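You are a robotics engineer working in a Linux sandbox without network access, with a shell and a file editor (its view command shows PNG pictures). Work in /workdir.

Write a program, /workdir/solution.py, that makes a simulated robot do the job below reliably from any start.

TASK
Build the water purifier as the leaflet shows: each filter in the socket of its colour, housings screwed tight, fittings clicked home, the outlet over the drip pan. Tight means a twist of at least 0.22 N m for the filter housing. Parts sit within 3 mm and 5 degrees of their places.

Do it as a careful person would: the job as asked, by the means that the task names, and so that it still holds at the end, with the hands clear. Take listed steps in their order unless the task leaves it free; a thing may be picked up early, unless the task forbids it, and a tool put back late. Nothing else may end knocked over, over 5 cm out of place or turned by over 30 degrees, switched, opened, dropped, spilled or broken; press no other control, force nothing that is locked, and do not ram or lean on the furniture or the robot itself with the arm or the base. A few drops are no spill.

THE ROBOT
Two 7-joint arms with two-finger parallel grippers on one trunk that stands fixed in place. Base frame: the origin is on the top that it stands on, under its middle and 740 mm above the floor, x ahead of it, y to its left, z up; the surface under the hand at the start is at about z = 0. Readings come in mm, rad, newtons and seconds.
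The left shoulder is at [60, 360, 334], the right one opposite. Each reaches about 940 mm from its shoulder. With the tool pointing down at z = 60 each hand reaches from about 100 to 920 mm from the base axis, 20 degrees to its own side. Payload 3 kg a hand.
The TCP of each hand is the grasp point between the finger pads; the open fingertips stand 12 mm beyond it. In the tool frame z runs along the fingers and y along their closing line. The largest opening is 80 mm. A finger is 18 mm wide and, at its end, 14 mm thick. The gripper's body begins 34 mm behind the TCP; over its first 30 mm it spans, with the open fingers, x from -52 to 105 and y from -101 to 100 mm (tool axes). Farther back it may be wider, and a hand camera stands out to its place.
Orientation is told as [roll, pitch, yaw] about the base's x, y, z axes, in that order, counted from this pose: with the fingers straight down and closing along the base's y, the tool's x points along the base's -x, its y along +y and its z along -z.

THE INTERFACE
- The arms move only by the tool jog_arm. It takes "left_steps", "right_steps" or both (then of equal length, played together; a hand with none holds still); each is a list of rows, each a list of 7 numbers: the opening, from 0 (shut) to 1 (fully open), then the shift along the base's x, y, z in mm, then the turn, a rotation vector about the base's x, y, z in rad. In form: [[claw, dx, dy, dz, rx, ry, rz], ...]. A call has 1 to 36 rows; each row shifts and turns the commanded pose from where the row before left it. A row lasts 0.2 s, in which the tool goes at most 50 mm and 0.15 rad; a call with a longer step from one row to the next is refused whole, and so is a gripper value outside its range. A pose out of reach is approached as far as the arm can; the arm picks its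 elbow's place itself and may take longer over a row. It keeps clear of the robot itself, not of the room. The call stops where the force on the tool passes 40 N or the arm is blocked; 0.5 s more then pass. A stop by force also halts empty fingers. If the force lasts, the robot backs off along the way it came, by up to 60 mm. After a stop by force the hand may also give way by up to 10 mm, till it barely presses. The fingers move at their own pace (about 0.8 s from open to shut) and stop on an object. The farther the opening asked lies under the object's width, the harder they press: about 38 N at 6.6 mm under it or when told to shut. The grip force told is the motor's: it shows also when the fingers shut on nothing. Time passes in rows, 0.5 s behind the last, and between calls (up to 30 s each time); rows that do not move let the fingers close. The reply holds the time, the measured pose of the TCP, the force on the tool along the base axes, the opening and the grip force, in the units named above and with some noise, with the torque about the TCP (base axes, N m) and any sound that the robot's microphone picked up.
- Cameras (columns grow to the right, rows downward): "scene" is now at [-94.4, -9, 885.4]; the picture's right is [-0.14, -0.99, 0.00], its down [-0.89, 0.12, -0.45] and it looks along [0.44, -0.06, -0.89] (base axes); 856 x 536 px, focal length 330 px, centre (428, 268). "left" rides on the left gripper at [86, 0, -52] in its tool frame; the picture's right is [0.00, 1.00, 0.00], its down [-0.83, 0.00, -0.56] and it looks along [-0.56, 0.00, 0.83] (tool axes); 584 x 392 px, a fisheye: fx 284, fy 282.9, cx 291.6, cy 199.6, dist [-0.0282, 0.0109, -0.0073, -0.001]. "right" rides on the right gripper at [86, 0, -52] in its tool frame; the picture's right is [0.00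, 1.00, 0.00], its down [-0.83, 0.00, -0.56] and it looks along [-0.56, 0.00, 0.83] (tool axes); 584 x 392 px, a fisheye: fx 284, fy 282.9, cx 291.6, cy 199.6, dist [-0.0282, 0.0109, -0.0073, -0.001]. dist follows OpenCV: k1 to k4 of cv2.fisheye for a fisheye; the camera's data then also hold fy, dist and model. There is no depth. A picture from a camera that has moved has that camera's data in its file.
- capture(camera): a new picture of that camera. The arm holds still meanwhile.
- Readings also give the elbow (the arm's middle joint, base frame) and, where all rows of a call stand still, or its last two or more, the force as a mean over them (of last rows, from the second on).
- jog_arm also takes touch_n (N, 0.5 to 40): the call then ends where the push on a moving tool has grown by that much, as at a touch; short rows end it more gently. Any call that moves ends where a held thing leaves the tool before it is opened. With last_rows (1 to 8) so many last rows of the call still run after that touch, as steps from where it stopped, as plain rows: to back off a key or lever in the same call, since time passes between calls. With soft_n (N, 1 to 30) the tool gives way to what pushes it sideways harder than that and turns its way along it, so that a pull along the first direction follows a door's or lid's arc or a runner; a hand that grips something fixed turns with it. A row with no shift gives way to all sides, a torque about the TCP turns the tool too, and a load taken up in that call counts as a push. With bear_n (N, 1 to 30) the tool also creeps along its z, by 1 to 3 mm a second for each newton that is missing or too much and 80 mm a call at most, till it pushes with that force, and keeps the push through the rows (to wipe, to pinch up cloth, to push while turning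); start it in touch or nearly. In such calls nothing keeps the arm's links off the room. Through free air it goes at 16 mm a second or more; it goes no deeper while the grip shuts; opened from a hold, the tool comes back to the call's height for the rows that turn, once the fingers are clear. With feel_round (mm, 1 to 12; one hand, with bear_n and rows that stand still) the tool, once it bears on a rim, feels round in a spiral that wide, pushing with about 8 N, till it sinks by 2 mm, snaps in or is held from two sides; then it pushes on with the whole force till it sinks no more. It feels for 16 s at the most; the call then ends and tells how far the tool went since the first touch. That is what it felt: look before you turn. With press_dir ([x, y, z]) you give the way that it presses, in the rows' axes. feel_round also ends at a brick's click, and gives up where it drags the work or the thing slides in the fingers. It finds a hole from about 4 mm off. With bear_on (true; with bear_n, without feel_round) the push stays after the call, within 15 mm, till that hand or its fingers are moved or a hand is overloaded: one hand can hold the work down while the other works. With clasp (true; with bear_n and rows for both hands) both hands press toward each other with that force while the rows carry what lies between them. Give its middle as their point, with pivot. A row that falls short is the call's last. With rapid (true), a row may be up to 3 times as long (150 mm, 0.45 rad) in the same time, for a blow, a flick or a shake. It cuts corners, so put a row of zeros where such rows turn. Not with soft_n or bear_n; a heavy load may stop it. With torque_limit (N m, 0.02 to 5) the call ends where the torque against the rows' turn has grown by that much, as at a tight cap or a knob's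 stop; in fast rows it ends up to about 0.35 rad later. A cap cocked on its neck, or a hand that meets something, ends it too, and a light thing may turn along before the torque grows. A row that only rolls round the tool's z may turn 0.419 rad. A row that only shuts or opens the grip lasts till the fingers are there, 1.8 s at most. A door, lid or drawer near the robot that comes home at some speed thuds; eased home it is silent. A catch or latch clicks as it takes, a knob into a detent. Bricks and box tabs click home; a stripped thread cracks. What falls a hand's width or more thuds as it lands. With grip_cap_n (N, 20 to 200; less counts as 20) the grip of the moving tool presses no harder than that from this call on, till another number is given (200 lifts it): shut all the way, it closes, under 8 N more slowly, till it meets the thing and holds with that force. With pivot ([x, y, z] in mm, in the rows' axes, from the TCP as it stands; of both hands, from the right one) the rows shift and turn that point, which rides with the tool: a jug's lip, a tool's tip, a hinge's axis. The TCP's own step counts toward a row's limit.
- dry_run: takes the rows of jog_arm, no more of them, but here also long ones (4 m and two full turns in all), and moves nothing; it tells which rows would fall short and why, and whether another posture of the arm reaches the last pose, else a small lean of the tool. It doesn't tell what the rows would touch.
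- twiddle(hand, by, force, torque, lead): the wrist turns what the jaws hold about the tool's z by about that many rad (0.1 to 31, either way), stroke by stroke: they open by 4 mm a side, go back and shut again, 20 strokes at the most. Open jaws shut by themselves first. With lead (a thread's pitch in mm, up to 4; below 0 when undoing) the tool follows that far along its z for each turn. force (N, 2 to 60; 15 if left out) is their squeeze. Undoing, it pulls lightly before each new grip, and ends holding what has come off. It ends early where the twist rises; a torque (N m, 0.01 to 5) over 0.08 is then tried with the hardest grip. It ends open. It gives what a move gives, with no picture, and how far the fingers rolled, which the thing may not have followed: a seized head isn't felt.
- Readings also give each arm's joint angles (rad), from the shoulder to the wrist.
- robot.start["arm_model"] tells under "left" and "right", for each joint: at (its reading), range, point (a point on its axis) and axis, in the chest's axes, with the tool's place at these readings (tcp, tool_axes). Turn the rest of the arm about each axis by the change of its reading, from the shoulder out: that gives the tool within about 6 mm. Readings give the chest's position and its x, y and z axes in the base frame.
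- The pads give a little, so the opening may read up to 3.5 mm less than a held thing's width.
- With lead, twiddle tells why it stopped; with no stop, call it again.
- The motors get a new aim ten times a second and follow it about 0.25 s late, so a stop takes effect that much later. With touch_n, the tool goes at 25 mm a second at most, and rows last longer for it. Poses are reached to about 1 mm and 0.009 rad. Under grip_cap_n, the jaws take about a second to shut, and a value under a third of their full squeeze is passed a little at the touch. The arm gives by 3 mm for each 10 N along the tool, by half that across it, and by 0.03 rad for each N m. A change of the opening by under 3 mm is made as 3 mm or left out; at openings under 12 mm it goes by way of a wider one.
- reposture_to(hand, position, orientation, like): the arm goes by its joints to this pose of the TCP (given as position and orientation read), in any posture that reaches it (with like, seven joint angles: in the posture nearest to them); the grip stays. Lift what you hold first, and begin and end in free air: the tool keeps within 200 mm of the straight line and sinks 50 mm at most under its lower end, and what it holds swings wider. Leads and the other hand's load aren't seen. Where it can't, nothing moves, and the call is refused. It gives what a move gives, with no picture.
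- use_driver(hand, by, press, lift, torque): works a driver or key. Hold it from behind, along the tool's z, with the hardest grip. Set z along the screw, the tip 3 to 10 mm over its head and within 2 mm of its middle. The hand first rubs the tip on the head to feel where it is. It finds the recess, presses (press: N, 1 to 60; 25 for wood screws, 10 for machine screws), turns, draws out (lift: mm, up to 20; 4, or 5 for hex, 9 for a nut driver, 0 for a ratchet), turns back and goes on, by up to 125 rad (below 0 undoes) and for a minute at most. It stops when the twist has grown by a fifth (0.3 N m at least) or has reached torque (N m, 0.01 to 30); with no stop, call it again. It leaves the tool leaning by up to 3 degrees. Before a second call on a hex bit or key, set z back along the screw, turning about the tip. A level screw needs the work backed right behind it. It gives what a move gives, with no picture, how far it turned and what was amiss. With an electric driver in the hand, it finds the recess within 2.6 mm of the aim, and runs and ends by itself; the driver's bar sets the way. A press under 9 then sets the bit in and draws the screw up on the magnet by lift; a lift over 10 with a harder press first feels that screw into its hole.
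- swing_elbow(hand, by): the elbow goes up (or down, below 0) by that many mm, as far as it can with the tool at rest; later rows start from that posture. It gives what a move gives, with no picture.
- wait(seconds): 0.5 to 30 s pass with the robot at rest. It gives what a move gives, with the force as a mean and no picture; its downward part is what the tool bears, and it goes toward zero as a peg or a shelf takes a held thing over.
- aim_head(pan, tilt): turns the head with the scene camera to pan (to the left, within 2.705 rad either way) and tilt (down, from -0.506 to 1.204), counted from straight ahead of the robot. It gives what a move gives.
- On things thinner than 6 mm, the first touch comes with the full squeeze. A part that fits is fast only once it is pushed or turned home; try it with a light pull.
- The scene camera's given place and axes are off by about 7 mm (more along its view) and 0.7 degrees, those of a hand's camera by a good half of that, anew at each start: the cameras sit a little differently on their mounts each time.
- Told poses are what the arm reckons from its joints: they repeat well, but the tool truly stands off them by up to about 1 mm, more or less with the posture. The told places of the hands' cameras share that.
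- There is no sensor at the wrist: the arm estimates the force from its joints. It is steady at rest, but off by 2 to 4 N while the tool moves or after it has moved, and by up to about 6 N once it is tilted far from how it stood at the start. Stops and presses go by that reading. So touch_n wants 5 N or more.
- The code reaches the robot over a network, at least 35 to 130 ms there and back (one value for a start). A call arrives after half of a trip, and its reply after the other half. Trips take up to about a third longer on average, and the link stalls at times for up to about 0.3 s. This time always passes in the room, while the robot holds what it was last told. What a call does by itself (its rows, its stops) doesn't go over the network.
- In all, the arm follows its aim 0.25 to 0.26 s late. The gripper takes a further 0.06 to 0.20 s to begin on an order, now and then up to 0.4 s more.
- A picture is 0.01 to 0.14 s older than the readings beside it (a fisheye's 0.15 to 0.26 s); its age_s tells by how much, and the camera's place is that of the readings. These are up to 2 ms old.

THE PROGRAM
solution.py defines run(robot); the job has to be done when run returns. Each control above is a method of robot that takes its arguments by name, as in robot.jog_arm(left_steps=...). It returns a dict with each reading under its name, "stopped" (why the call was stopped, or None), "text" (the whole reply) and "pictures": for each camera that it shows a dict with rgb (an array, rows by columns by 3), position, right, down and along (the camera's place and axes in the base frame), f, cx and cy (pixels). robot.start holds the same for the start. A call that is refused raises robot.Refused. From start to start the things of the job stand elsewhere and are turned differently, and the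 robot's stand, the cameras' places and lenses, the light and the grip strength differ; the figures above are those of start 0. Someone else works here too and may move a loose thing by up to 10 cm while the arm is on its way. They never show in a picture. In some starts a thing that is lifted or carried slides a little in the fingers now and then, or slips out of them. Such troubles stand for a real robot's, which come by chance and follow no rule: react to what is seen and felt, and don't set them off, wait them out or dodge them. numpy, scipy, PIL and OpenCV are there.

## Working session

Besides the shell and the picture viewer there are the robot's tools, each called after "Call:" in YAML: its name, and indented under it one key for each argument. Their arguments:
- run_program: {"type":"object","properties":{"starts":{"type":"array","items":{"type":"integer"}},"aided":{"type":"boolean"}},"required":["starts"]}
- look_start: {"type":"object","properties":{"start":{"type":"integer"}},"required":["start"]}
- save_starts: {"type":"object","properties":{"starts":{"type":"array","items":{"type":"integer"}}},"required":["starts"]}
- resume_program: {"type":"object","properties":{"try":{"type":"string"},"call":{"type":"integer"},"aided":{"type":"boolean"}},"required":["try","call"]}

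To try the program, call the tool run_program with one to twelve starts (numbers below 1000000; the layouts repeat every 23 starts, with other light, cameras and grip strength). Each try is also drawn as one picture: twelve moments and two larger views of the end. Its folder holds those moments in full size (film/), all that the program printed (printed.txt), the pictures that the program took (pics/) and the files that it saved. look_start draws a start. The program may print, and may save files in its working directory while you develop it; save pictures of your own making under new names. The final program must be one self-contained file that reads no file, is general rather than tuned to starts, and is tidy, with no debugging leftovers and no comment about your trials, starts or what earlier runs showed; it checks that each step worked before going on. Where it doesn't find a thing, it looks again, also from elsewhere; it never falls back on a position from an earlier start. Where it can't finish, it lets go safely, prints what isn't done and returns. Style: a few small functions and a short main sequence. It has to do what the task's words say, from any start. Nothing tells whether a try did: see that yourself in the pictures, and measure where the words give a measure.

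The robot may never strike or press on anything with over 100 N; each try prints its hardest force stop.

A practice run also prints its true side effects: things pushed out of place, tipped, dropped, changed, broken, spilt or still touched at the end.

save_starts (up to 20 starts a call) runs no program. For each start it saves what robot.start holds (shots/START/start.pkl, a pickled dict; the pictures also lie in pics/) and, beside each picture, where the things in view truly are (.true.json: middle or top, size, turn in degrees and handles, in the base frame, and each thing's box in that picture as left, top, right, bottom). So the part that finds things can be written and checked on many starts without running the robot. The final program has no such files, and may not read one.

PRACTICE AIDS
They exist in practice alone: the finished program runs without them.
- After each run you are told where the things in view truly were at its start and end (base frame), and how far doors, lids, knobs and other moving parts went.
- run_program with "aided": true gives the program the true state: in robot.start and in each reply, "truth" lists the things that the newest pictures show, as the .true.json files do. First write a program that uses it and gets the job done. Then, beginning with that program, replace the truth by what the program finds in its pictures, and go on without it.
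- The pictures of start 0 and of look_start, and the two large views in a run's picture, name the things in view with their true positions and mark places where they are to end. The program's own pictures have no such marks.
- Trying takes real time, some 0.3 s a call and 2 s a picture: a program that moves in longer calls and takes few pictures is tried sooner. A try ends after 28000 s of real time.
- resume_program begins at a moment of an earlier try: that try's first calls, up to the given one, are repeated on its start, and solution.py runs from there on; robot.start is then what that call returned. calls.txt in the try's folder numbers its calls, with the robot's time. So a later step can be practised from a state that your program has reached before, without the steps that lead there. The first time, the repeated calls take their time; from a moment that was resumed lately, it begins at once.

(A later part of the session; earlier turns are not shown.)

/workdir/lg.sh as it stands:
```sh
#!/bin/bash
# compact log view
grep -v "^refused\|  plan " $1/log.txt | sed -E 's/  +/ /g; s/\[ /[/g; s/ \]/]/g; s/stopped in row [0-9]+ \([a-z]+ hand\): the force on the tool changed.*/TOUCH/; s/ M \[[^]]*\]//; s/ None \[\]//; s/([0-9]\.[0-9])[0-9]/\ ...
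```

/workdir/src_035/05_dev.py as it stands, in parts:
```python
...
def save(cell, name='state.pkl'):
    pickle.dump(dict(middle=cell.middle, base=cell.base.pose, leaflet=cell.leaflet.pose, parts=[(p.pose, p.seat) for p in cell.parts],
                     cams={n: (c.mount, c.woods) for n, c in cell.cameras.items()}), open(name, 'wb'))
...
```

Call:
run_program:
  starts: [29,34,45,47,54,59]
  aided: true

```text
start 29: the program ran to its end; ended at 1801 s after 1033 calls; force stops 0; side effects: none; picture: runs/035_start29/film.png
truly, at the start (base frame, mm): purifier base middle [345.0, -21.0, 31.0], turned -90.0 degrees; gasket middle [377.0, 234.0, 4.0], turned -77.0 degrees; sediment filter middle [211.0, -330.0, 48.0], turned -86.0 degrees; gasket middle [125.0, -9.0, 4.0], turned -47.0 degrees; carbon filter middle [280.0, 307.0, 48.0], turned 18.0 degrees; gasket middle [468.0, 383.0, 4.0], turned -127.0 degrees; membrane filter middle [498.0, 12.0, 48.0], turned 101.0 degrees; gasket middle [307.0, -320.0, 4.0], turned 39.0 degrees; mineral filter middle [495.0, -61.0, 48.0], turned 86.0 degrees; drip pan middle [587.0, -338.0, 9.0], turned 83.0 degrees; drip grid middle [517.0, 289.0, 10.0], turned -17.0 degrees; filter housing middle [361.0, 398.0, 29.0], turned 121.0 degrees; filter housing middle [452.0, -267.0, 29.0], turned 171.0 degrees; filter housing middle [180.0, 474.0, 29.0], turned -46.0 degrees; filter housing middle [387.0, -432.0, 29.0], turned 111.0 degrees; pressure gauge middle [69.0, -184.0, 13.0], turned -3.0 degrees
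truly, at the end (base frame, mm): purifier base middle [344.0, -22.0, 31.0], turned -90.0 degrees; gasket middle [398.0, 113.0, 44.0], turned -79.0 degrees; sediment filter middle [397.0, 113.0, 88.0], turned -131.0 degrees; gasket middle [395.0, -157.0, 44.0], turned -65.0 degrees; carbon filter middle [397.0, 23.0, 88.0], turned 48.0 degrees; gasket middle [397.0, 23.0, 44.0], turned -159.0 degrees; membrane filter middle [396.0, -67.0, 88.0], turned 56.0 degrees; gasket middle [396.0, -67.0, 44.0], turned 142.0 degrees; mineral filter middle [395.0, -158.0, 88.0], turned 71.0 degrees; drip pan middle [283.0, -146.0, 49.0], turned 90.0 degrees; drip grid middle [283.0, -147.0, 54.0], turned -91.0 degrees; filter housing middle [397.0, 23.0, 98.0], turned 172.0 degrees; filter housing middle [397.0, 113.0, 98.0], turned 157.0 degrees; filter housing middle [395.0, -157.0, 99.0], turned 29.0 degrees; filter housing middle [396.0, -67.0, 99.0], turned 160.0 degrees; pressure gauge middle [287.0, 118.0, 53.0], turned -156.0 degrees

start 34: the program ran to its end; ended at 3105 s after 1747 calls; force stops 0; side effects: none; picture: runs/035_start34/film.png
truly, at the start (base frame, mm): purifier base middle [335.0, 150.0, 31.0], turned -90.0 degrees; gasket middle [153.0, 244.0, 4.0], turned 131.0 degrees; sediment filter middle [498.0, -34.0, 48.0], turned 88.0 degrees; gasket middle [174.0, -84.0, 4.0], turned -17.0 degrees; carbon filter middle [522.0, 299.0, 48.0], turned -50.0 degrees; gasket middle [362.0, 589.0, 4.0], turned -40.0 degrees; membrane filter middle [416.0, 472.0, 48.0], turned 49.0 degrees; gasket middle [121.0, -176.0, 4.0], turned 122.0 degrees; mineral filter middle [210.0, -283.0, 48.0], turned -100.0 degrees; drip pan middle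 [527.0, -113.0, 9.0], turned 1.0 degrees; drip grid middle [583.0, 461.0, 10.0], turned 134.0 degrees; filter housing middle [263.0, 451.0, 29.0], turned 14.0 degrees; filter housing middle [418.0, -102.0, 29.0], turned 85.0 degrees; filter housing middle [239.0, 545.0, 29.0], turned -1.0 degrees; filter housing middle [473.0, -232.0, 29.0], turned 117.0 degrees; pressure gauge middle [336.0, -174.0, 13.0], turned 34.0 degrees
truly, at the end (base frame, mm): purifier base middle [335.0, 150.0, 31.0], turned -90.0 degrees; gasket middle [387.0, 15.0, 44.0], turned -167.0 degrees; sediment filter middle [387.0, 285.0, 88.0], turned 117.0 degrees; gasket middle [388.0, 285.0, 44.0], turned -15.0 degrees; carbon filter middle [387.0, 195.0, 88.0], turned -65.0 degrees; gasket middle [387.0, 195.0, 44.0], turned -99.0 degrees; membrane filter middle [387.0, 105.0, 88.0], turned 3.0 degrees; gasket middle [387.0, 104.0, 44.0], turned 86.0 degrees; mineral filter middle [386.0, 15.0, 88.0], turned -10.0 degrees; drip pan middle [274.0, 25.0, 49.0], turned 90.0 degrees; drip grid middle [275.0, 26.0, 54.0], turned 90.0 degrees; filter housing middle [386.0, 15.0, 98.0], turned 105.0 degrees; filter housing middle [387.0, 195.0, 98.0], turned 172.0 degrees; filter housing middle [387.0, 105.0, 98.0], turned 115.0 degrees; filter housing middle [387.0, 285.0, 98.0], turned 68.0 degrees; pressure gauge middle [277.0, 290.0, 53.0], turned 35.0 degrees

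start 45: the program ran to its end; ended at 3133 s after 1802 calls; force stops 0; side effects: none; picture: runs/035_start45/film.png
truly, at the start (base frame, mm): purifier base middle [336.0, 258.0, 31.0], turned -91.0 degrees; gasket middle [136.0, 457.0, 4.0], turned -81.0 degrees; sediment filter middle [204.0, -27.0, 48.0], turned -28.0 degrees; gasket middle [509.0, -150.0, 4.0], turned 168.0 degrees; carbon filter middle [157.0, 582.0, 48.0], turned -80.0 degrees; gasket middle [305.0, 514.0, 4.0], turned 58.0 degrees; membrane filter middle [427.0, 524.0, 48.0], turned 106.0 degrees; gasket middle [109.0, -96.0, 4.0], turned 126.0 degrees; mineral filter middle [131.0, 98.0, 48.0], turned -171.0 degrees; drip pan middle [492.0, 162.0, 9.0], turned -106.0 degrees; drip grid middle [518.0, 301.0, 10.0], turned -132.0 degrees; filter housing middle [202.0, 693.0, 29.0], turned -173.0 degrees; filter housing middle [448.0, -27.0, 29.0], turned 84.0 degrees; filter housing middle [512.0, 414.0, 29.0], turned -89.0 degrees; filter housing middle [283.0, -3.0, 29.0], turned 93.0 degrees; pressure gauge middle [346.0, -124.0, 13.0], turned -84.0 degrees
truly, at the end (base frame, mm): purifier base middle [334.0, 257.0, 31.0], turned -91.0 degrees; gasket middle [384.0, 121.0, 44.0], turned 132.0 degrees; sediment filter middle [388.0, 391.0, 88.0], turned 92.0 degrees; gasket middle [388.0, 391.0, 44.0], turned 140.0 degrees; carbon filter middle [387.0, 301.0, 88.0], turned -126.0 degrees; gasket middle [386.0, 211.0, 44.0], turned -17.0 degrees; membrane filter middle [386.0, 211.0, 88.0], turned 30.0 degrees; gasket middle [386.0, 302.0, 44.0], turned 123.0 degrees; mineral filter middle [384.0, 121.0, 88.0], turned -157.0 degrees; drip pan middle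 [271.0, 134.0, 49.0], turned -91.0 degrees; drip grid middle [271.0, 134.0, 54.0], turned -91.0 degrees; filter housing middle [387.0, 301.0, 98.0], turned 157.0 degrees; filter housing middle [384.0, 121.0, 99.0], turned 37.0 degrees; filter housing middle [385.0, 211.0, 98.0], turned 172.0 degrees; filter housing middle [388.0, 391.0, 98.0], turned -142.0 degrees; pressure gauge middle [278.0, 398.0, 53.0], turned -136.0 degrees

start 47: the program ran to its end; ended at 1756 s after 987 calls; force stops 0; side effects: none; picture: runs/035_start47/film.png
truly, at the start (base frame, mm): purifier base middle [298.0, 139.0, 31.0], turned 178.0 degrees; gasket middle [186.0, 392.0, 4.0], turned 180.0 degrees; sediment filter middle [324.0, -492.0, 48.0], turned -108.0 degrees; gasket middle [212.0, -169.0, 4.0], turned 30.0 degrees; carbon filter middle [370.0, 383.0, 48.0], turned -132.0 degrees; gasket middle [200.0, 513.0, 4.0], turned -73.0 degrees; membrane filter middle [306.0, 590.0, 48.0], turned 104.0 degrees; gasket middle [254.0, -48.0, 4.0], turned 28.0 degrees; mineral filter middle [290.0, -216.0, 48.0], turned 4.0 degrees; drip pan middle [392.0, -85.0, 9.0], turned -83.0 degrees; drip grid middle [310.0, 302.0, 10.0], turned 57.0 degrees; filter housing middle [639.0, 403.0, 29.0], turned -25.0 degrees; filter housing middle [515.0, -259.0, 29.0], turned -136.0 degrees; filter housing middle [344.0, 475.0, 29.0], turned 174.0 degrees; filter housing middle [538.0, -406.0, 29.0], turned 157.0 degrees; pressure gauge middle [126.0, -222.0, 13.0], turned 114.0 degrees
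truly, at the end (base frame, mm): purifier base middle [298.0, 139.0, 31.0], turned 178.0 degrees; gasket middle [161.0, 92.0, 44.0], turned -126.0 degrees; sediment filter middle [431.0, 81.0, 88.0], turned -81.0 degrees; gasket middle [341.0, 85.0, 44.0], turned 86.0 degrees; carbon filter middle [341.0, 85.0, 88.0], turned -45.0 degrees; gasket middle [251.0, 88.0, 44.0], turned 150.0 degrees; membrane filter middle [251.0, 88.0, 88.0], turned -17.0 degrees; gasket middle [431.0, 81.0, 44.0], turned 92.0 degrees; mineral filter middle [161.0, 92.0, 88.0], turned 1.0 degrees; drip pan middle [176.0, 205.0, 49.0], turned 178.0 degrees; drip grid middle [175.0, 204.0, 54.0], turned -3.0 degrees; filter housing middle [251.0, 88.0, 98.0], turned 81.0 degrees; filter housing middle [161.0, 92.0, 98.0], turned 88.0 degrees; filter housing middle [431.0, 81.0, 98.0], turned -174.0 degrees; filter housing middle [341.0, 85.0, 98.0], turned -173.0 degrees; pressure gauge middle [440.0, 191.0, 53.0], turned 83.0 degrees

start 54: the program ran to its end; ended at 2912 s after 1856 calls; force stops 0; side effects: none; picture: runs/035_start54/film.png
truly, at the start (base frame, mm): purifier base middle [335.0, -46.0, 31.0], turned -92.0 degrees; gasket middle [87.0, 175.0, 4.0], turned 100.0 degrees; sediment filter middle [265.0, -423.0, 48.0], turned -26.0 degrees; gasket middle [124.0, -113.0, 4.0], turned -156.0 degrees; carbon filter middle [218.0, 310.0, 48.0], turned -145.0 degrees; gasket middle [138.0, 3.0, 4.0], turned -91.0 degrees; membrane filter middle [490.0, 117.0, 48.0], turned -8.0 degrees; gasket middle [359.0, -432.0, 4.0], turned 155.0 degrees; mineral filter middle [344.0, -309.0, 48.0], turned 72.0 degrees; drip pan middle [590.0, -379.0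, 9.0], turned -114.0 degrees; drip grid middle [605.0, 237.0, 10.0], turned -141.0 degrees; filter housing middle [333.0, 298.0, 29.0], turned -169.0 degrees; filter housing middle [154.0, -232.0, 29.0], turned 100.0 degrees; filter housing middle [465.0, 291.0, 29.0], turned 107.0 degrees; filter housing middle [500.0, -494.0, 29.0], turned -68.0 degrees; flow knob middle [494.0, -24.0, 10.0], turned 82.0 degrees
truly, at the end (base frame, mm): purifier base middle [334.0, -48.0, 31.0], turned -92.0 degrees; gasket middle [388.0, -5.0, 44.0], turned 113.0 degrees; sediment filter middle [392.0, 84.0, 88.0], turned -73.0 degrees; gasket middle [392.0, 84.0, 44.0], turned -84.0 degrees; carbon filter middle [388.0, -5.0, 88.0], turned 93.0 degrees; gasket middle [381.0, -185.0, 44.0], turned -108.0 degrees; membrane filter middle [384.0, -95.0, 88.0], turned -25.0 degrees; gasket middle [384.0, -95.0, 44.0], turned -13.0 degrees; mineral filter middle [381.0, -185.0, 88.0], turned 110.0 degrees; drip pan middle [267.0, -171.0, 49.0], turned 87.0 degrees; drip grid middle [269.0, -170.0, 54.0], turned -93.0 degrees; filter housing middle [388.0, -5.0, 99.0], turned -172.0 degrees; filter housing middle [381.0, -185.0, 98.0], turned 165.0 degrees; filter housing middle [392.0, 85.0, 98.0], turned 171.0 degrees; filter housing middle [384.0, -95.0, 98.0], turned 142.0 degrees; pressure gauge middle [282.0, 94.0, 53.0], turned 148.0 degrees

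start 59: the program ran to its end; ended at 1648 s after 926 calls; force stops 0; side effects: none; picture: runs/035_start59/film.png
truly, at the start (base frame, mm): purifier base middle [335.0, 250.0, 31.0], turned -90.0 degrees; gasket middle [180.0, 411.0, 4.0], turned -144.0 degrees; sediment filter middle [129.0, 218.0, 48.0], turned -171.0 degrees; gasket middle [506.0, 223.0, 4.0], turned 157.0 degrees; carbon filter middle [182.0, 284.0, 48.0], turned 15.0 degrees; gasket middle [308.0, 612.0, 4.0], turned -157.0 degrees; membrane filter middle [108.0, 500.0, 48.0], turned -27.0 degrees; gasket middle [239.0, -40.0, 4.0], turned -155.0 degrees; mineral filter middle [272.0, -167.0, 48.0], turned -168.0 degrees; drip pan middle [502.0, 99.0, 9.0], turned 63.0 degrees; drip grid middle [597.0, 545.0, 10.0], turned 30.0 degrees; filter housing middle [501.0, 459.0, 29.0], turned 107.0 degrees; filter housing middle [494.0, -140.0, 29.0], turned -102.0 degrees; filter housing middle [376.0, 518.0, 51.0], turned -122.0 degrees; filter housing middle [427.0, 0.0, 29.0], turned 177.0 degrees; pressure gauge middle [98.0, 71.0, 13.0], turned 19.0 degrees
truly, at the end (base frame, mm): purifier base middle [334.0, 249.0, 31.0], turned -90.0 degrees; gasket middle [385.0, 114.0, 44.0], turned -86.0 degrees; sediment filter middle [387.0, 384.0, 88.0], turned 129.0 degrees; gasket middle [386.0, 383.0, 44.0], turned 143.0 degrees; carbon filter middle [386.0, 294.0, 88.0], turned -46.0 degrees; gasket middle [386.0, 204.0, 44.0], turned 99.0 degrees; membrane filter middle [386.0, 204.0, 88.0], turned -133.0 degrees; gasket middle [386.0, 294.0, 44.0], turned -50.0 degrees; mineral filter middle [386.0, 114.0, 88.0], turned -138.0 degrees; drip pan middle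 [273.0, 124.0, 49.0], turned 90.0 degrees; drip grid middle [273.0, 124.0, 54.0], turned 90.0 degrees; filter housing middle [386.0, 114.0, 98.0], turned 112.0 degrees; filter housing middle [386.0, 204.0, 98.0], turned 147.0 degrees; filter housing middle [387.0, 384.0, 98.0], turned 51.0 degrees; filter housing middle [386.0, 294.0, 99.0], turned 159.0 degrees; pressure gauge middle [277.0, 389.0, 53.0], turned -101.0 degrees
```

```bash
cd /workdir; for s in 29 34 45 47 54 59; do echo "== $s"; cat runs/035_start$s/printed.txt | tail -3; ./lg.sh runs/035_start$s 150 | grep -E '^!!|SLID|found|drag|shelve|sweep|walled|^STEP outlet'; done
```

```text
== 29
!! the housing slipped out of the fingers t811
 found housing [308. 496. 29.] tilt 89 [0.5 0.8] err [-0.2 0.8 -0.4]
!! the jumper does not click t1289
!! the gauge slipped out of the fingers t1518
 found gauge [68. -186. 13.] tilt 0 [0.7 0.8] err [-0.6 0.4 0.1]
 held 0.8 0.0 0.8 [1.8 0.8 4.4] [-1.3 -0.5 1.3] SLID fit pick 
STEP outlet t1733
== 34
!! the gasket slipped out of the fingers t239
 found gasket [392. 101. 59.] tilt 34 [0.5 0.8] astray err [0.3 0.1 -0.3]
 shelve gasket pick 0.5 all 0.6
 held 0.8 0.0 0.8 [4.0 0.5 5.3] [-0.1 -2.6 0.0] SLID fit err [0.6 0.2 -0.8] pick err [1.8 -0.3 5.9]
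 held 0.7 0.3 0.6 [3.3 -0.5 0.2] [-4.6 0.3 8.6] SLID fit err [-0.4 2.6 0.6] pick err [-0.3 -0. -0.9]
!! the fingers did not close on the jumper t1287
 found jumper [471. 356. 10.] tilt 92 [0.7 0.9] 
!! the jumper slipped out of the fingers t1417
 sweep 330 [('jumper', [355.0, 145.0, 49.0], np.float64(0.8)), ('jumper', [356.0, 145.0, 49.0], np.float64(0.8)), ('jumper', [356.0, 145.0, 49.0], np.
 sweep 2000 [('jumper', [356.0, 145.0, 49.0], np.float64(0.9)), ('jumper', [356.0, 145.0, 49.0], np.float64(0.9)), ('jumper', [355.0, 145.0, 49.0], np
 found jumper [356. 146. 49.] tilt 92 [0.4 0.6] astray err [20.6 -4.3 18.]
 shelve jumper pick inf all inf
!! no way to move the jumper t1546
 drag jumper [356. 146. 49.] [-32. -32. 0.] lean 30 t1582
 dragged t1592 F [2. 3.9 -0.7] gap 0.0
!! the jumper is not where it was left t1615
 found jumper [359. 144. 50.] tilt 93 [0.4 0.6] astray 
 shelve jumper pick inf all inf
!! no way to move the jumper t1690
 drag jumper [359. 144. 50.] [-39. -22. 0.] lean 30 t1716
 dragged t1726 F [1.1 2.9 0.] gap 0.0
!! the jumper is not where it was left t1751
 found jumper [359. 145. 50.] tilt 94 [0.4 0.6] astray 
 shelve jumper pick inf all inf
!! no way to move the jumper t1818
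 drag jumper [359. 145. 50.] [-32. 32. 0.] lean 30 t1840
 dragged t1850 F [1.8 2.1 0.7] gap 0.0
 found jumper [359. 145. 49.] tilt 93 [0.4 0.6] astray 
 shelve jumper pick inf all inf
!! no way to move the jumper t1874
 drag jumper [359. 145. 49.] [-32. 32. 0.] lean 30 t1895
 dragged t1904 F [1.8 2.5 -0.3] gap 0.0
!! the jumper is not where it was left t1931
 sweep 330 [('jumper', [361.0, 143.0, 49.0], np.float64(0.8)), ('jumper', [361.0, 143.0, 48.0], np.float64(0.8)), ('jumper', [361.0, 143.0, 48.0], np.
 found jumper [361. 143. 49.] tilt 90 [0.4 0.6] astray 
 shelve jumper pick inf all inf
!! no way to move the jumper t2084
 drag jumper [361. 143. 49.] [-32. 32. 0.] lean 30 t2104
 dragged t2113 F [1.2 2.3 -0.5] gap 0.0
!! the jumper is not where it was left t2144
 sweep 330 [('jumper', [360.0, 144.0, 48.0], np.float64(0.8)), ('jumper', [360.0, 144.0, 48.0], np.float64(0.8)), ('jumper', [360.0, 144.0, 48.0], np.
 found jumper [360. 144. 49.] tilt 91 [0.4 0.6] astray 
 shelve jumper pick inf all inf
!! no way to move the jumper t2298
 drag jumper [360. 144. 49.] [-43. -12. 0.] lean 30 t2318
 dragged t2328 F [2. 2.7 -0.9] gap 0.0
!! the jumper is not where it was left t2351
 found jumper [349. 155. 53.] tilt 118 [0.4 0.7] astray err [14.3 4.9 22.3]
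 shelve jumper pick 3.4 all 6.9
STEP outlet t2820
 held 0.6 0.4 0.6 [1.5 -1.5 5.3] [0.0 -3.6 -1.0] SLID fit pick 
!! the outlet does not click t2937
!! the outlet is not where it was t2951
 found outlet [408. -193. 14.] tilt 97 [0.6 0.9] 
STEP outlet t3053
== 45
!! no way to move the gasket t214
 shelve carbon filter pick 1.0 all 1.1
 held 0.8 0.0 0.8 [2.1 0.4 -2.2] [-1.4 0.5 0.1] SLID fit err [0.7 -0.3 1.7] pick err [3.1 -0.6 -0.3]
!! the housing slipped out of the fingers t673
 found drip pan [469. 181. 9.] tilt 0 [0.6 0.7] err [1.3 -0.4 -0.1]
 found housing [525. 196. 28.] tilt 89 [0.6 0.8] err [-0.6 -0.4 -0.1]
!! no way to move the housing t1063
 shelve housing pick 4.8 all 5.8
!! the fingers did not close on the housing t1093
 found drip pan [476. 173. 9.] tilt 0 [0.7 0.7] err [1.1 -1. 0.]
 found housing [527. 188. 28.] tilt 89 [0.6 0.7] err [1.5 -0.8 0.1]
!! the housing does not go into its seat t1258
 held 0.4 0.1 0.4 [-8.9 -5.2 -1.1] [-0.0 -2.4 11.3] SLID fit err [10.3 5.4 7.4] pick err [12. 7.6 0.4]
!! the housing is not where it was t1274
 found housing [516. -118. 28.] tilt 89 [0.5 0.8] err [0.9 -0.3 -1.]
 held 0.7 0.4 0.6 [-2.7 0.1 0.] [-0. -0. 0.3] SLID fit pick 
!! the jumper has been moved t1551
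 found jumper [422. -264. 9.] tilt 92 [0.7 0.9] 
!! the jumper has been moved t1666
 found jumper [421. -264. 9.] tilt 92 [0.7 0.9] 
!! the jumper has been moved t1782
 found jumper [422. -264. 9.] tilt 92 [0.7 0.9] 
!! the gauge has been moved t1990
 found gauge [347. -124. 13.] tilt 0 [0.7 0.8] err [0.6 0.2 0.1]
!! the gauge has been moved t2176
 found gauge [346. -124. 13.] tilt 0 [0.7 0.8] err [0.4 0.5 0.]
!! the drip pan slipped out of the fingers t2425
 sweep 330 [('drip pan', [271.0, 134.0, 48.0], np.float64(0.8)), ('drip pan', [269.0, 130.0, 54.0], np.float64(0.8)), ('drip pan', [268.0, 128.0, 56.0
 found drip pan [270. 128. 50.] tilt 178 [0.5 0.6] astray err [-0.7 -4.6 0.9]
 shelve drip pan pick 3.3 all 18.3
!! the fingers did not close on the drip pan t2553
 sweep 330 [('drip pan', [273.0, 132.0, 50.0], np.float64(0.7)), ('drip pan', [260.0, 136.0, 66.0], np.float64(0.6)), ('drip pan', [275.0, 125.0, 55.0
 sweep 2000 [('drip pan', [271.0, 131.0, 48.0], np.float64(0.8)), ('drip pan', [271.0, 130.0, 64.0], np.float64(0.6)), ('drip pan', [260.0, 137.0, 66.
 found drip pan [269. 131. 53.] tilt 171 [0.5 0.5] astray err [-1.5 -2.1 3.6]
 shelve drip pan pick 0.5 all 18.8
 held 0.8 0.0 0.8 [2.7 -0.2 7.7] [-0.0 -4. 0.7] SLID fit err [0. -0.8 -2.5] pick err [5.8 1.6 3.5]
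 found drip pan [298. -230. 9.] tilt 0 [0.7 0.9] err [1.1 -0.3 -0.2]
STEP outlet t2967
!! the outlet slipped out of the fingers t2994
 found outlet [421. 819. 13.] tilt 97 [0.5 0.9] 
STEP outlet t3051
 held 0.2 0.1 0.4 [6.6 0.0 0.0] [0.0 0.9 1.2] SLID fit pick 
== 47
 held 0.8 0.0 0.8 [1.9 -0.5 -0.1] [1.4 -0.7 -0.4] SLID fit err [1.1 -0.4 -0.] pick err [2.7 -1.5 0.4]
 held 0.3 0.2 0.4 [9.6 4.8 0.5] [1.8 -0.3 1.9] SLID fit err [-0.7 7.6 -5.3] pick err [1.5 0.8 1.3]
 held 0.6 0.1 0.6 [3.9 0.2 -0.] [0.0 0. 1.1] SLID fit pick 
STEP outlet t1654
== 54
!! the sediment filter slipped out of the fingers t288
 found sediment filter [205. -325. 18.] tilt 91 [0.6 0.8] err [-1. -0.1 -0.5]
 found housing [198. -222. 28.] tilt 89 [0.6 0.8] err [0.4 0.5 -0.8]
!! no way to move the sediment filter t367
 shelve sediment filter pick 5.4 all 6.4
!! the sediment filter slipped out of the fingers t405
 found housing [172. -225. 28.] tilt 89 [0.6 0.7] err [-0.7 0.1 -0.9]
 found mineral filter [352. -319. 48.] tilt 0 [0.3 0.7] err [0.5 -0.6 0.2]
 sweep 330 [('sediment filter', [171.0, -519.0, 18.0], np.float64(1.1)), ('sediment filter', [171.0, -519.0, 18.0], np.float64(1.0)), ('sediment filte
 found sediment filter [172. -519. 18.] tilt 91 [0.6 1.] err [0.3 0.5 -0.4]
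 held 0.1 0.0 0.3 [-1.5 -13.3 1.8] [-3.5 -2.3 -13.4] SLID fit err [7.2 -4.3 1.5] pick err [9.5 0.2 -0.1]
!! the sediment filter is not where it was t635
 found sediment filter [553. -649. 18.] tilt 91 [0.6 0.9] err [-0.2 -0.1 -0.3]
!! the base has been moved t788
 held 0.4 0.2 0.4 [-10.3 -0.2 -1.3] [-0.1 1.0 -0.2] SLID fit err [3.9 -1. 9.8] pick err [-1.4 -0.9 1.3]
!! the housing does not go into its seat t1346
 held 0.3 0.2 0.4 [11.2 -3.6 4.4] [-1.2 -3.2 -2.0] SLID fit err [3.5 -2. -4.1] pick err [11.1 -2.5 2.7]
!! the housing does not go into its seat t1507
!! the jumper does not go into its seat t2103
 held 0.4 0.1 0.4 [-3.9 -1.8 0.] [-0. -0. -6.1] SLID fit pick 
!! the gauge is not where it was t2352
 found gauge [138. -553. 13.] tilt 0 [0.7 0.9] err [0.8 0.2 0.1]
 held 0.4 0.1 0.4 [3.1 -0.7 0.] [-0.9 0.0 -11.1] SLID fit err [-0.3 -2.8 5.1] pick err [-1.1 0.2 6.1]
!! the drip pan slipped out of the fingers t2571
 found drip pan [590. -378. 9.] tilt 0 [0.7 0.9] err [-0.7 0.3 -0.]
 held 0.8 0.0 0.8 [4.9 0.4 5.] [0.6 -2.7 -0.0] SLID fit err [-1.2 3.1 -1.5] pick err [-0.7 0.4 4.8]
!! the drip pan slipped out of the fingers t2669
 found drip pan [427. 286. 9.] tilt 0 [0.7 0.9] err [-1.3 -0.2 0.2]
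STEP outlet t2817
== 59
 held 0.8 0.0 0.8 [3.4 -0.2 0.3] [0.0 -0.3 -0.1] SLID fit err [0.8 -0.5 0.4] pick err [1. -0.7 3.9]
!! the housing is not where it was t567
 found housing [517. -66. 28.] tilt 89 [0.4 0.8] err [0.6 -0.5 -0.7]
STEP outlet t1544
```

```bash
cd /workdir; ls runs/035_start29 | grep -v '^p[0-9]'; ls runs/035_start29/film; python -c "
from PIL import Image
import glob
for f in sorted(glob.glob('runs/035_start29/film/*'))[-3:]+['runs/035_start29/film.png']: print(f,Image.open(f).size)"
```

```text
calls.txt
film
film.png
log.txt
pics
printed.txt
solution.py
state.pkl
survey.pkl
00_0s.png
01_51s.png
02_112s.png
03_174s.png
04_250s.png
05_387s.png
06_567s.png
07_883s.png
08_1069s.png
09_1318s.png
10_1539s.png
11_1801s.png
runs/035_start29/film/09_1318s.png (640, 400)
runs/035_start29/film/10_1539s.png (640, 400)
runs/035_start29/film/11_1801s.png (640, 400)
runs/035_start29/film.png (1280, 1000)
```

View /workdir/runs/035_start54/film.png

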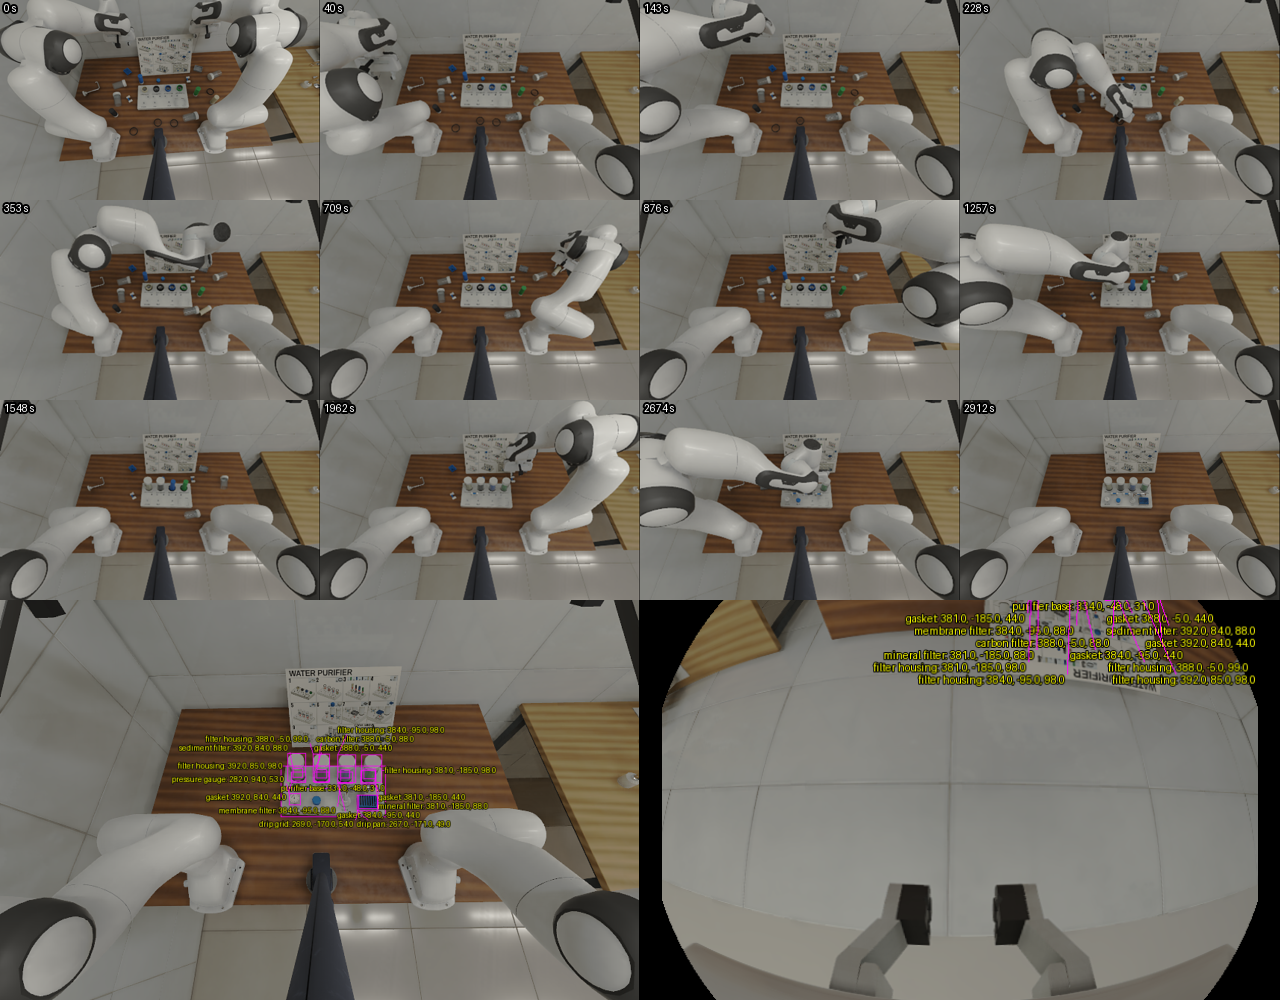

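```bash
cd /workdir; cat > last.py <<'E'
import sys,glob
from PIL import Image,ImageDraw
runs=sys.argv[1:]; n=len(runs); W=3
sheet=Image.new('RGB',(584*W,392*((n+W-1)//W)))
for i,d in enumerate(runs):
    f=sorted(glob.glob(d+'/pics/*.png'),key=lambda f:int(f.split('/')[-1].split('_')[0]))[-1]
    im=Image.open(f).convert('RGB'); ImageDraw.Draw(im).text((4,4),f,fill='yellow'); sheet.paste(im,(584*(i%W),392*(i//W)))
sheet.save('v/a.png')
E
python last.py runs/035_start*; ls runs/035_start54/pics | tail -4
```

```text
942_right.json
942_right.png
952_right.json
952_right.png
```

View /workdir/v/a.png

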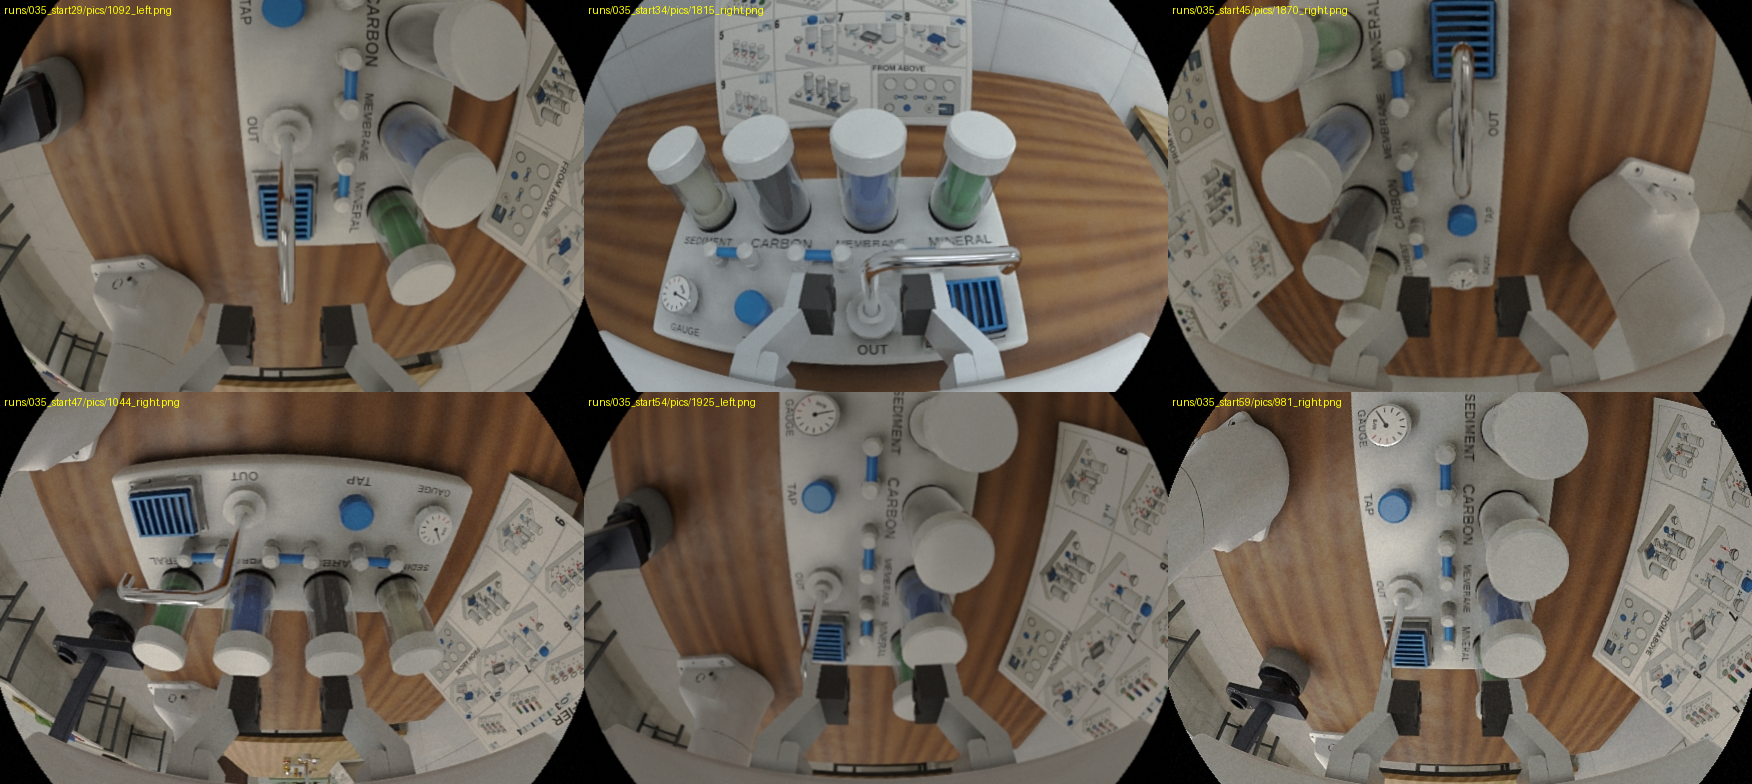

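```bash
cd /workdir; ./lg.sh runs/035_start34 170 | awk '/STEP jumper/{f=1} f' | sed -n 1,75p; cat t40.py; cat pt.py
```

```text
STEP jumper 1 t1192
 take jumper right t1192 grasp 4 w 57 lean 52 hover 90 open 72
 sight jumper [0.9 0.4] [0.1 0.1 0.0] 
 gap 56.1 16.9 [0.1 0.0 -0.6 0.0 -0.0 -0.0]
 lifted 56.1 17.0
 held 0.6 0.6 0.7 [0. 0. 0.] [0. 0. 0.] fit pick 
 down t1224 [-0.0 -0.8 3.3 0.0 -0.1 0.3] F [0.9 1.5 2.4] gap 56.1 TOUCH
 sight jumper [0.8] [3.3 -3.2 0.0] 
 take jumper right t1227 grasp 0 w 57 lean 0 hover 90 open 72
 sight jumper [0.8] [0.0 0.2 0.0] 
 gap 58.1 18.3 [0.1 0.5 -0.5 0.1 0.1 0.0]
 lifted 58.1 17.9
 held 0.5 0.6 0.7 [0. 0. 0.] [-0. 0. -0.] fit pick 
 whole 0.0 n0 z134 [-0.1 -0.2] true [-0.5 0.2] 0.0
 close 0.5 [-0.1 -0.2 0.0]
 touch t1254 [0.5 0.1 5.0 0.0 -0.0 -0.1] F [1.1 1.4 -1.1] gap 58.1 TOUCH
 bear t1255 [1.0 0.1 0.4 -0.0 -0.2 -0.0] F [-0.4 -0.3 9.1] gap 58.1
 * jog_arm t1259 TOUCH
 push t1259 [1.0 0.6 -0.4 -0.1 -0.1 -0.0] F [-0.1 1.5 -0.6] gap 57.8 TOUCH
 base 0.5 [0.3 0.2 -0.1] true [-0.5 0.2] 0.0
 sits 0.3 [0.2 -0.3 0.3 0.0 0.2 -0.1]
STEP jumper 2 t1263
 take jumper left t1263 grasp 14 w 57 lean 20 hover 90 open 72
 sight jumper [0.9 0.5] [-0.0 -0.7 0.0] 
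 gap 0.0 0.0 [-0.2 -0.2 -0.0 -0.0 0.1 0.1]
!! the fingers did not close on the jumper t1287
 refind base 0.9 [0.0 -0.1 0. 0. -0. -0.2]
 true [-0.4 0.2] 0.2
 place [422. 396. 0.] t1312
 guesses [('jumper', 0.7, 0.9), ('jumper', 0.7, 0.9), ('jumper', 0.7, 0.9), ('jumper', 0.7, 0.9)]
 found jumper [471. 356. 10.] tilt 92 [0.7 0.9] 
STEP jumper 2 t1342
 take jumper left t1342 grasp 31 w 30 lean 45 hover 90 open 45
 sight jumper [0.9 0.4] [0.3 0.2 0.0] 
 gap 29.6 17.3 [-0.5 0.0 0. -0.0 0.0 -0.0]
 lifted 29.6 17.1
 held 0.9 0.0 0.9 [1.0 0.9 1.4] [-1.3 -1.9 0.7] fit pick 
 down t1375 [0.0 0.7 -0.0 -0.3 -0.3 -0.1] F [-2.2 1.3 0.9] gap 29.6 TOUCH
 sight jumper [0.9 0.4] [-0.4 1.2 0.0] 
 take jumper left t1378 grasp 5 w 57 lean 47 hover 90 open 72
 sight jumper [0.9 0.4] [0.2 -0.4 0.0] 
 gap 56.1 16.9 [0.2 0.0 -0.4 0.0 0.2 0.1]
 lifted 55.8 17.0
 held 0.5 0.3 0.4 [0. 0. 0.] [0. -0. -0.] fit pick 
 whole 0.1 n4 z63 [0.6 1.0] true [-0.4 0.2] 0.2
 close 0.3 [0.5 1.0 0.0]
 touch t1407 [0.1 0.3 13.8 0.0 0.1 -0.0] F [0.1 -2. 0.5] gap 55.8 TOUCH
 bear t1408 [0.0 0.5 12.5 0.4 0.1 -0.0] F [3.7 -1.2 8.9] gap 55.8
 touch t1411 [-1.1 0.1 11.9 0.1 0.1 0.0] F [-0.2 -0.4 -1.4] gap 55.4 TOUCH
 bear t1413 [-0.8 1.7 9.0 0.5 -0.0 0.1] F [1.1 1.8 7.9] gap 55.1
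 touch t1416 [0.2 0.4 9.0 0.0 -0.0 0.1] F [1.6 -0.3 -0.7] gap 55.1 TOUCH
 * jog_arm t1417 stopped in row 4 (left hand): the held thing left the tool; the commanded pose is now the measured one []
!! the jumper slipped out of the fingers t1417
 refind base 0.9 [0.0 0.2 0. 0. -0.0 0.0]
 true [-0.6 0.3] 0.2
 place [327. 150. 0.] t1443
 guesses [('jumper', 0.4, 0.6), ('jumper', 0.3, 0.6), ('jumper', 0.3, 0.5), ('jumper', 0.3, 0.6)]
 sweep 330 [('jumper', [355.0, 145.0, 49.0], np.float64(0.8)), ('jumper', [356.0, 145.0, 49.0], np.float64(0.8)), ('jumper', [356.0, 145.0, 49.0], np.float64(0.8)), ('jum
 sweep 2000 [('jumper', [356.0, 145.0, 49.0], np.float64(0.9)), ('jumper', [356.0, 145.0, 49.0], np.float64(0.9)), ('jumper', [355.0, 145.0, 49.0], np.float64(0.8)), ('ju
 found jumper [356. 146. 49.] tilt 92 [0.4 0.6] astray err [20.6 -4.3 18.]
STEP jumper 2 t1546
 shelve jumper pick inf all inf
!! no way to move the jumper t1546
 drag jumper [356. 146. 49.] [-32. -32. 0.] lean 30 t1582
 touch t1586 F [0.9 3.9 1.1] gap 0.0 TOUCH
 dragged t1592 F [2. 3.9 -0.7] gap 0.0
 guesses [('jumper', 0.4, 0.6), ('jumper', 0.4, 0.6), ('jumper', 0.4, 0.6), ('jumper', 0.4, 0.6)]
!! the jumper is not where it was left t1615
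 refind base 0.9 [-0.0 0.0 0.0 0.0 -0. 0.0]
 true [-0.6 0.2] 0.2
 place [356. 146. 0.] t1650
 guesses [('jumper', 0.4, 0.6), ('jumper', 0.4, 0.6), ('jumper', 0.4, 0.4), ('jumper', 0.4, 0.4)]
 found jumper [359. 144. 50.] tilt 93 [0.4 0.6] astray 
STEP jumper 2 t1690
 shelve jumper pick inf all inf
from pt import *
import sys
d=sys.argv[1]; t0,t1=map(float,sys.argv[2:4]); n=int(sys.argv[4])
V=list(shots(d,lambda r:t0<=r['reading']['time']<=t1))[:n]; print([(v.k,round(v.t)) for v in V]); show(V,3,scale=.8)
from dv import *
def at(d, times):
    """views nearest before the given times"""
    s=pickle.load(open(d+'/state.pkl','rb')); cams={n:Camera() for n in('left','right','scene')}
    for n,(m,w) in s['cams'].items(): cams[n].mount,cams[n].woods=m,w
    F=sorted(glob.glob(d+'/p[0-9]*.pkl'))
    idx=d+'/times.json'
    if not os.path.exists(idx): json.dump([pickle.load(open(f,'rb'))['reading']['time'] for f in F],open(idx,'w'))
    T=np.array(json.load(open(idx))); V=[]
    for t in times:
        k=np.flatnonzero(T<=t+.6)[-1]; r=pickle.load(open(F[k],'rb'))
        v=View(r['reply']['pictures'][r['name']],cams[r['name']],r['balls']); v.r=r; v.name=r['name']; v.truth=r['reply'].get('truth'); v.k=k+1; v.t=T[k]
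        if v.name!='scene': v.tool=frame(r['reading'][v.name+'_position'],Rotation.from_euler('xyz',r['reading'][v.name+'_orientation']).as_matrix())@DOWN
        V.append(v)
    return V,s
def show(V,cols=3,crop=None,scale=1):
    ims=[]
    for v in V:
        im=u8(v.rgb,1.2)
        if crop: im=im[crop[1]:crop[3],crop[0]:crop[2]]
        im=cv2.resize(im,None,fx=scale,fy=scale,interpolation=cv2.INTER_CUBIC if scale>1 else cv2.INTER_AREA).copy()
        cv2.putText(im,'%d t%.0f'%(v.k,v.t),(4,14),0,.5,(255,255,0),1); ims.append(im)
    tile(ims,cols)

def shots(d, sel=None):
    """views with the state that the program had when it took them"""
    for k,f in enumerate(sorted(glob.glob(d+'/p[0-9]*.pkl')),1):
        if sel is not None and not callable(sel) and k not in sel: continue
        r=pickle.load(open(f,'rb'))
        if callable(sel) and not sel(r): continue
        cam=Camera(); cam.mount,cam.woods=r['cams'][r['name']]
        v=View(r['reply']['pictures'][r['name']],cam,r['balls']); v.r=r; v.name=r['name']; v.truth=r['reply'].get('truth'); v.k=k; v.t=r['reading']['time']; v.tag=' '.join(r['tag'])
        if v.name!='scene': v.tool=frame(r['reading'][v.name+'_position'],Rotation.from_euler('xyz',r['reading'][v.name+'_orientation']).as_matrix())@DOWN
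        v.parts=[Thing(kd.shape,p,3,kd) for kd,(p,_) in zip(KIT,r['parts'])]
        for p,(_,seat) in zip(v.parts,r['parts']): p.seat=seat
        v.base=Thing(BASE,r['base'],1.5); v.load=None
        if v.name in r['loads']: i,v.held,v.hold=r['loads'][v.name]; v.load=v.parts[i]; v.load.pose=v.tool@v.held
        yield v
```

```bash
cd /workdir; python t40.py runs/035_start34 1376 1475 12
```

```text
[(97, 1378), (98, 1383), (99, 1404), (100, 1432), (101, 1435), (102, 1439), (103, 1443), (104, 1456), (105, 1465), (106, 1471)]
```

View /workdir/v/a.png

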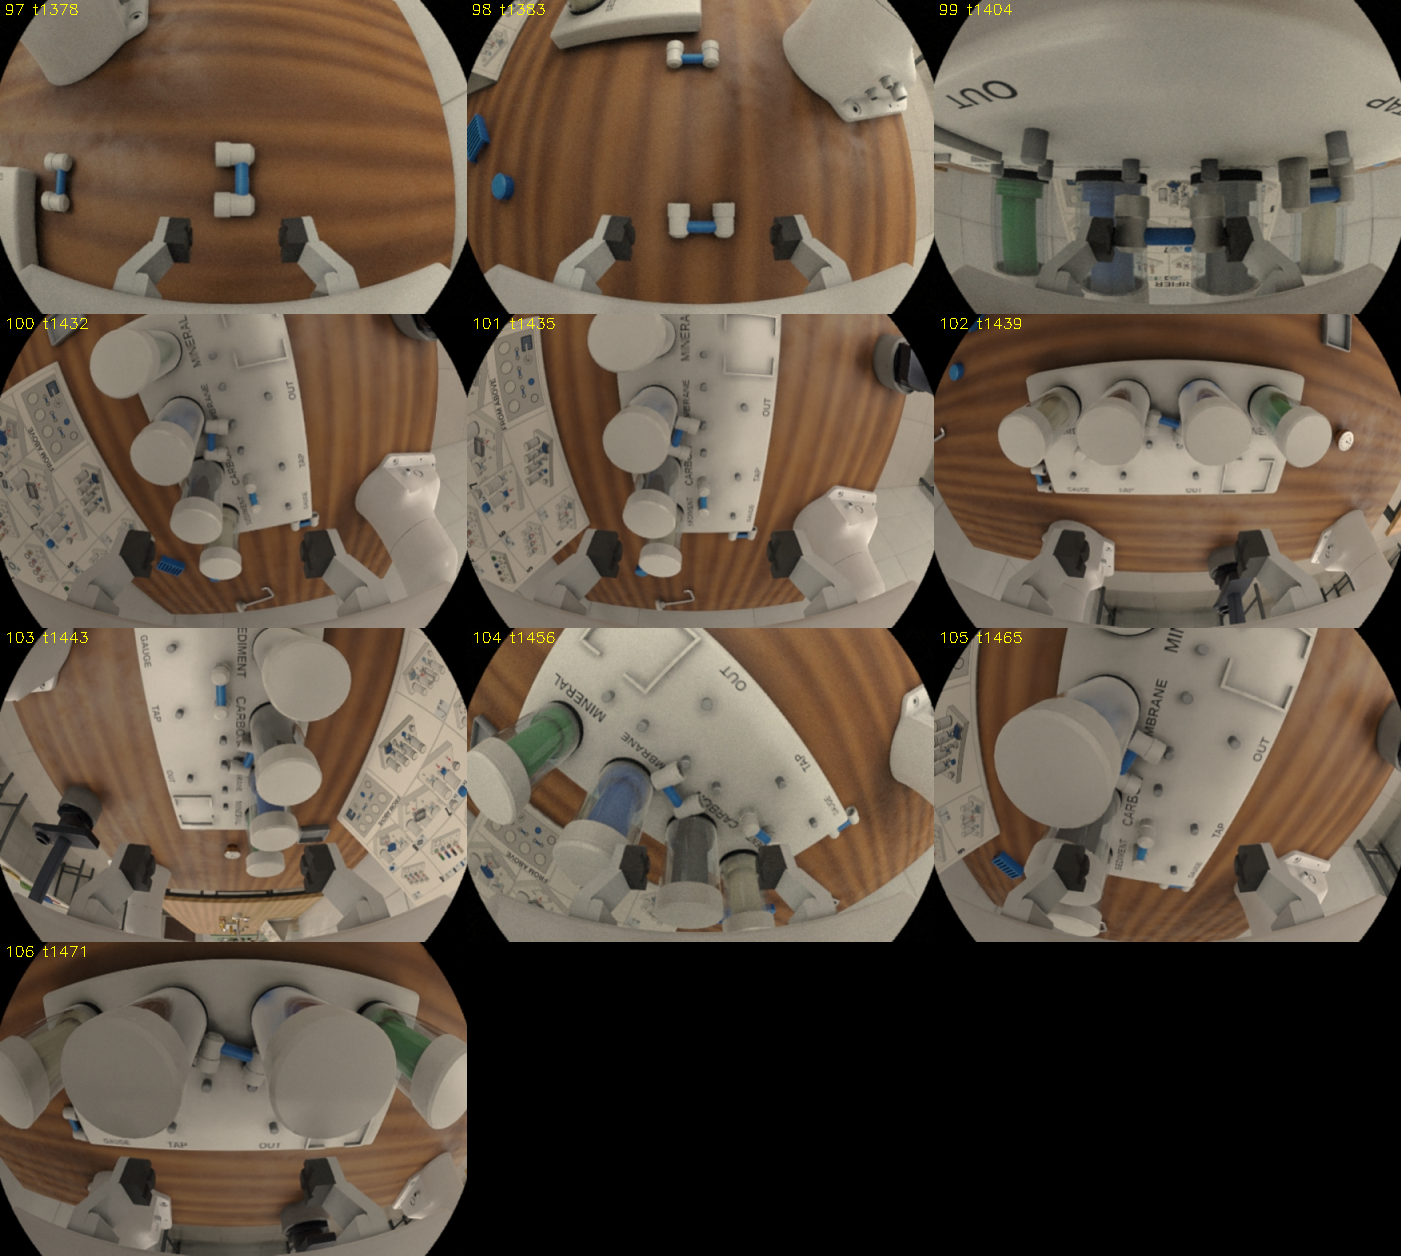

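```bash
cd /workdir; cat t68.py; python t68.py jumper runs/029_* runs/030_* runs/033_* runs/034_* runs/035_* 2>&1 | cut -c1-200
```

```text
import re,glob,sys
kind=sys.argv[1]
for d in sorted(sum((glob.glob(f'runs/{r}_*') for r in sys.argv[2:]),[])):
    try: L=open(d+'/log.txt').read().split('\n')
    except: continue
    out=[]; cur=None
    for l in L+['STEP']:
        if l.startswith(('  take','STEP','!!')) and cur:
            if cur['taps'] or l.startswith('!!') : out.append('g%s gap%s%s taps%d p%d%s'%(cur['g'],cur['gap'],'>'+cur['gap2'] if cur['gap2'] and abs(float(cur['gap2'])-float(cur['gap']))>.9 else '',cur['taps'],cur['push'],' FAIL:'+l[3:].split(kind)[-1][:14] if l.startswith('!!') else ''))
            cur=None
        if l.startswith('  take') and kind in l: cur=dict(g=re.search(r'grasp (\d+)',l)[1],taps=0,push=0,gap='0',gap2='')
        elif cur:
            if l.startswith('    gap'): cur['gap']=l.split()[1]
            if l.startswith('    touch'): cur['taps']+=1; cur['gap2']=re.search(r'gap (\S+)',l)[1]
            if l.startswith('    push'): cur['push']+=1
    if out: print(d[5:],' | '.join(out))
```

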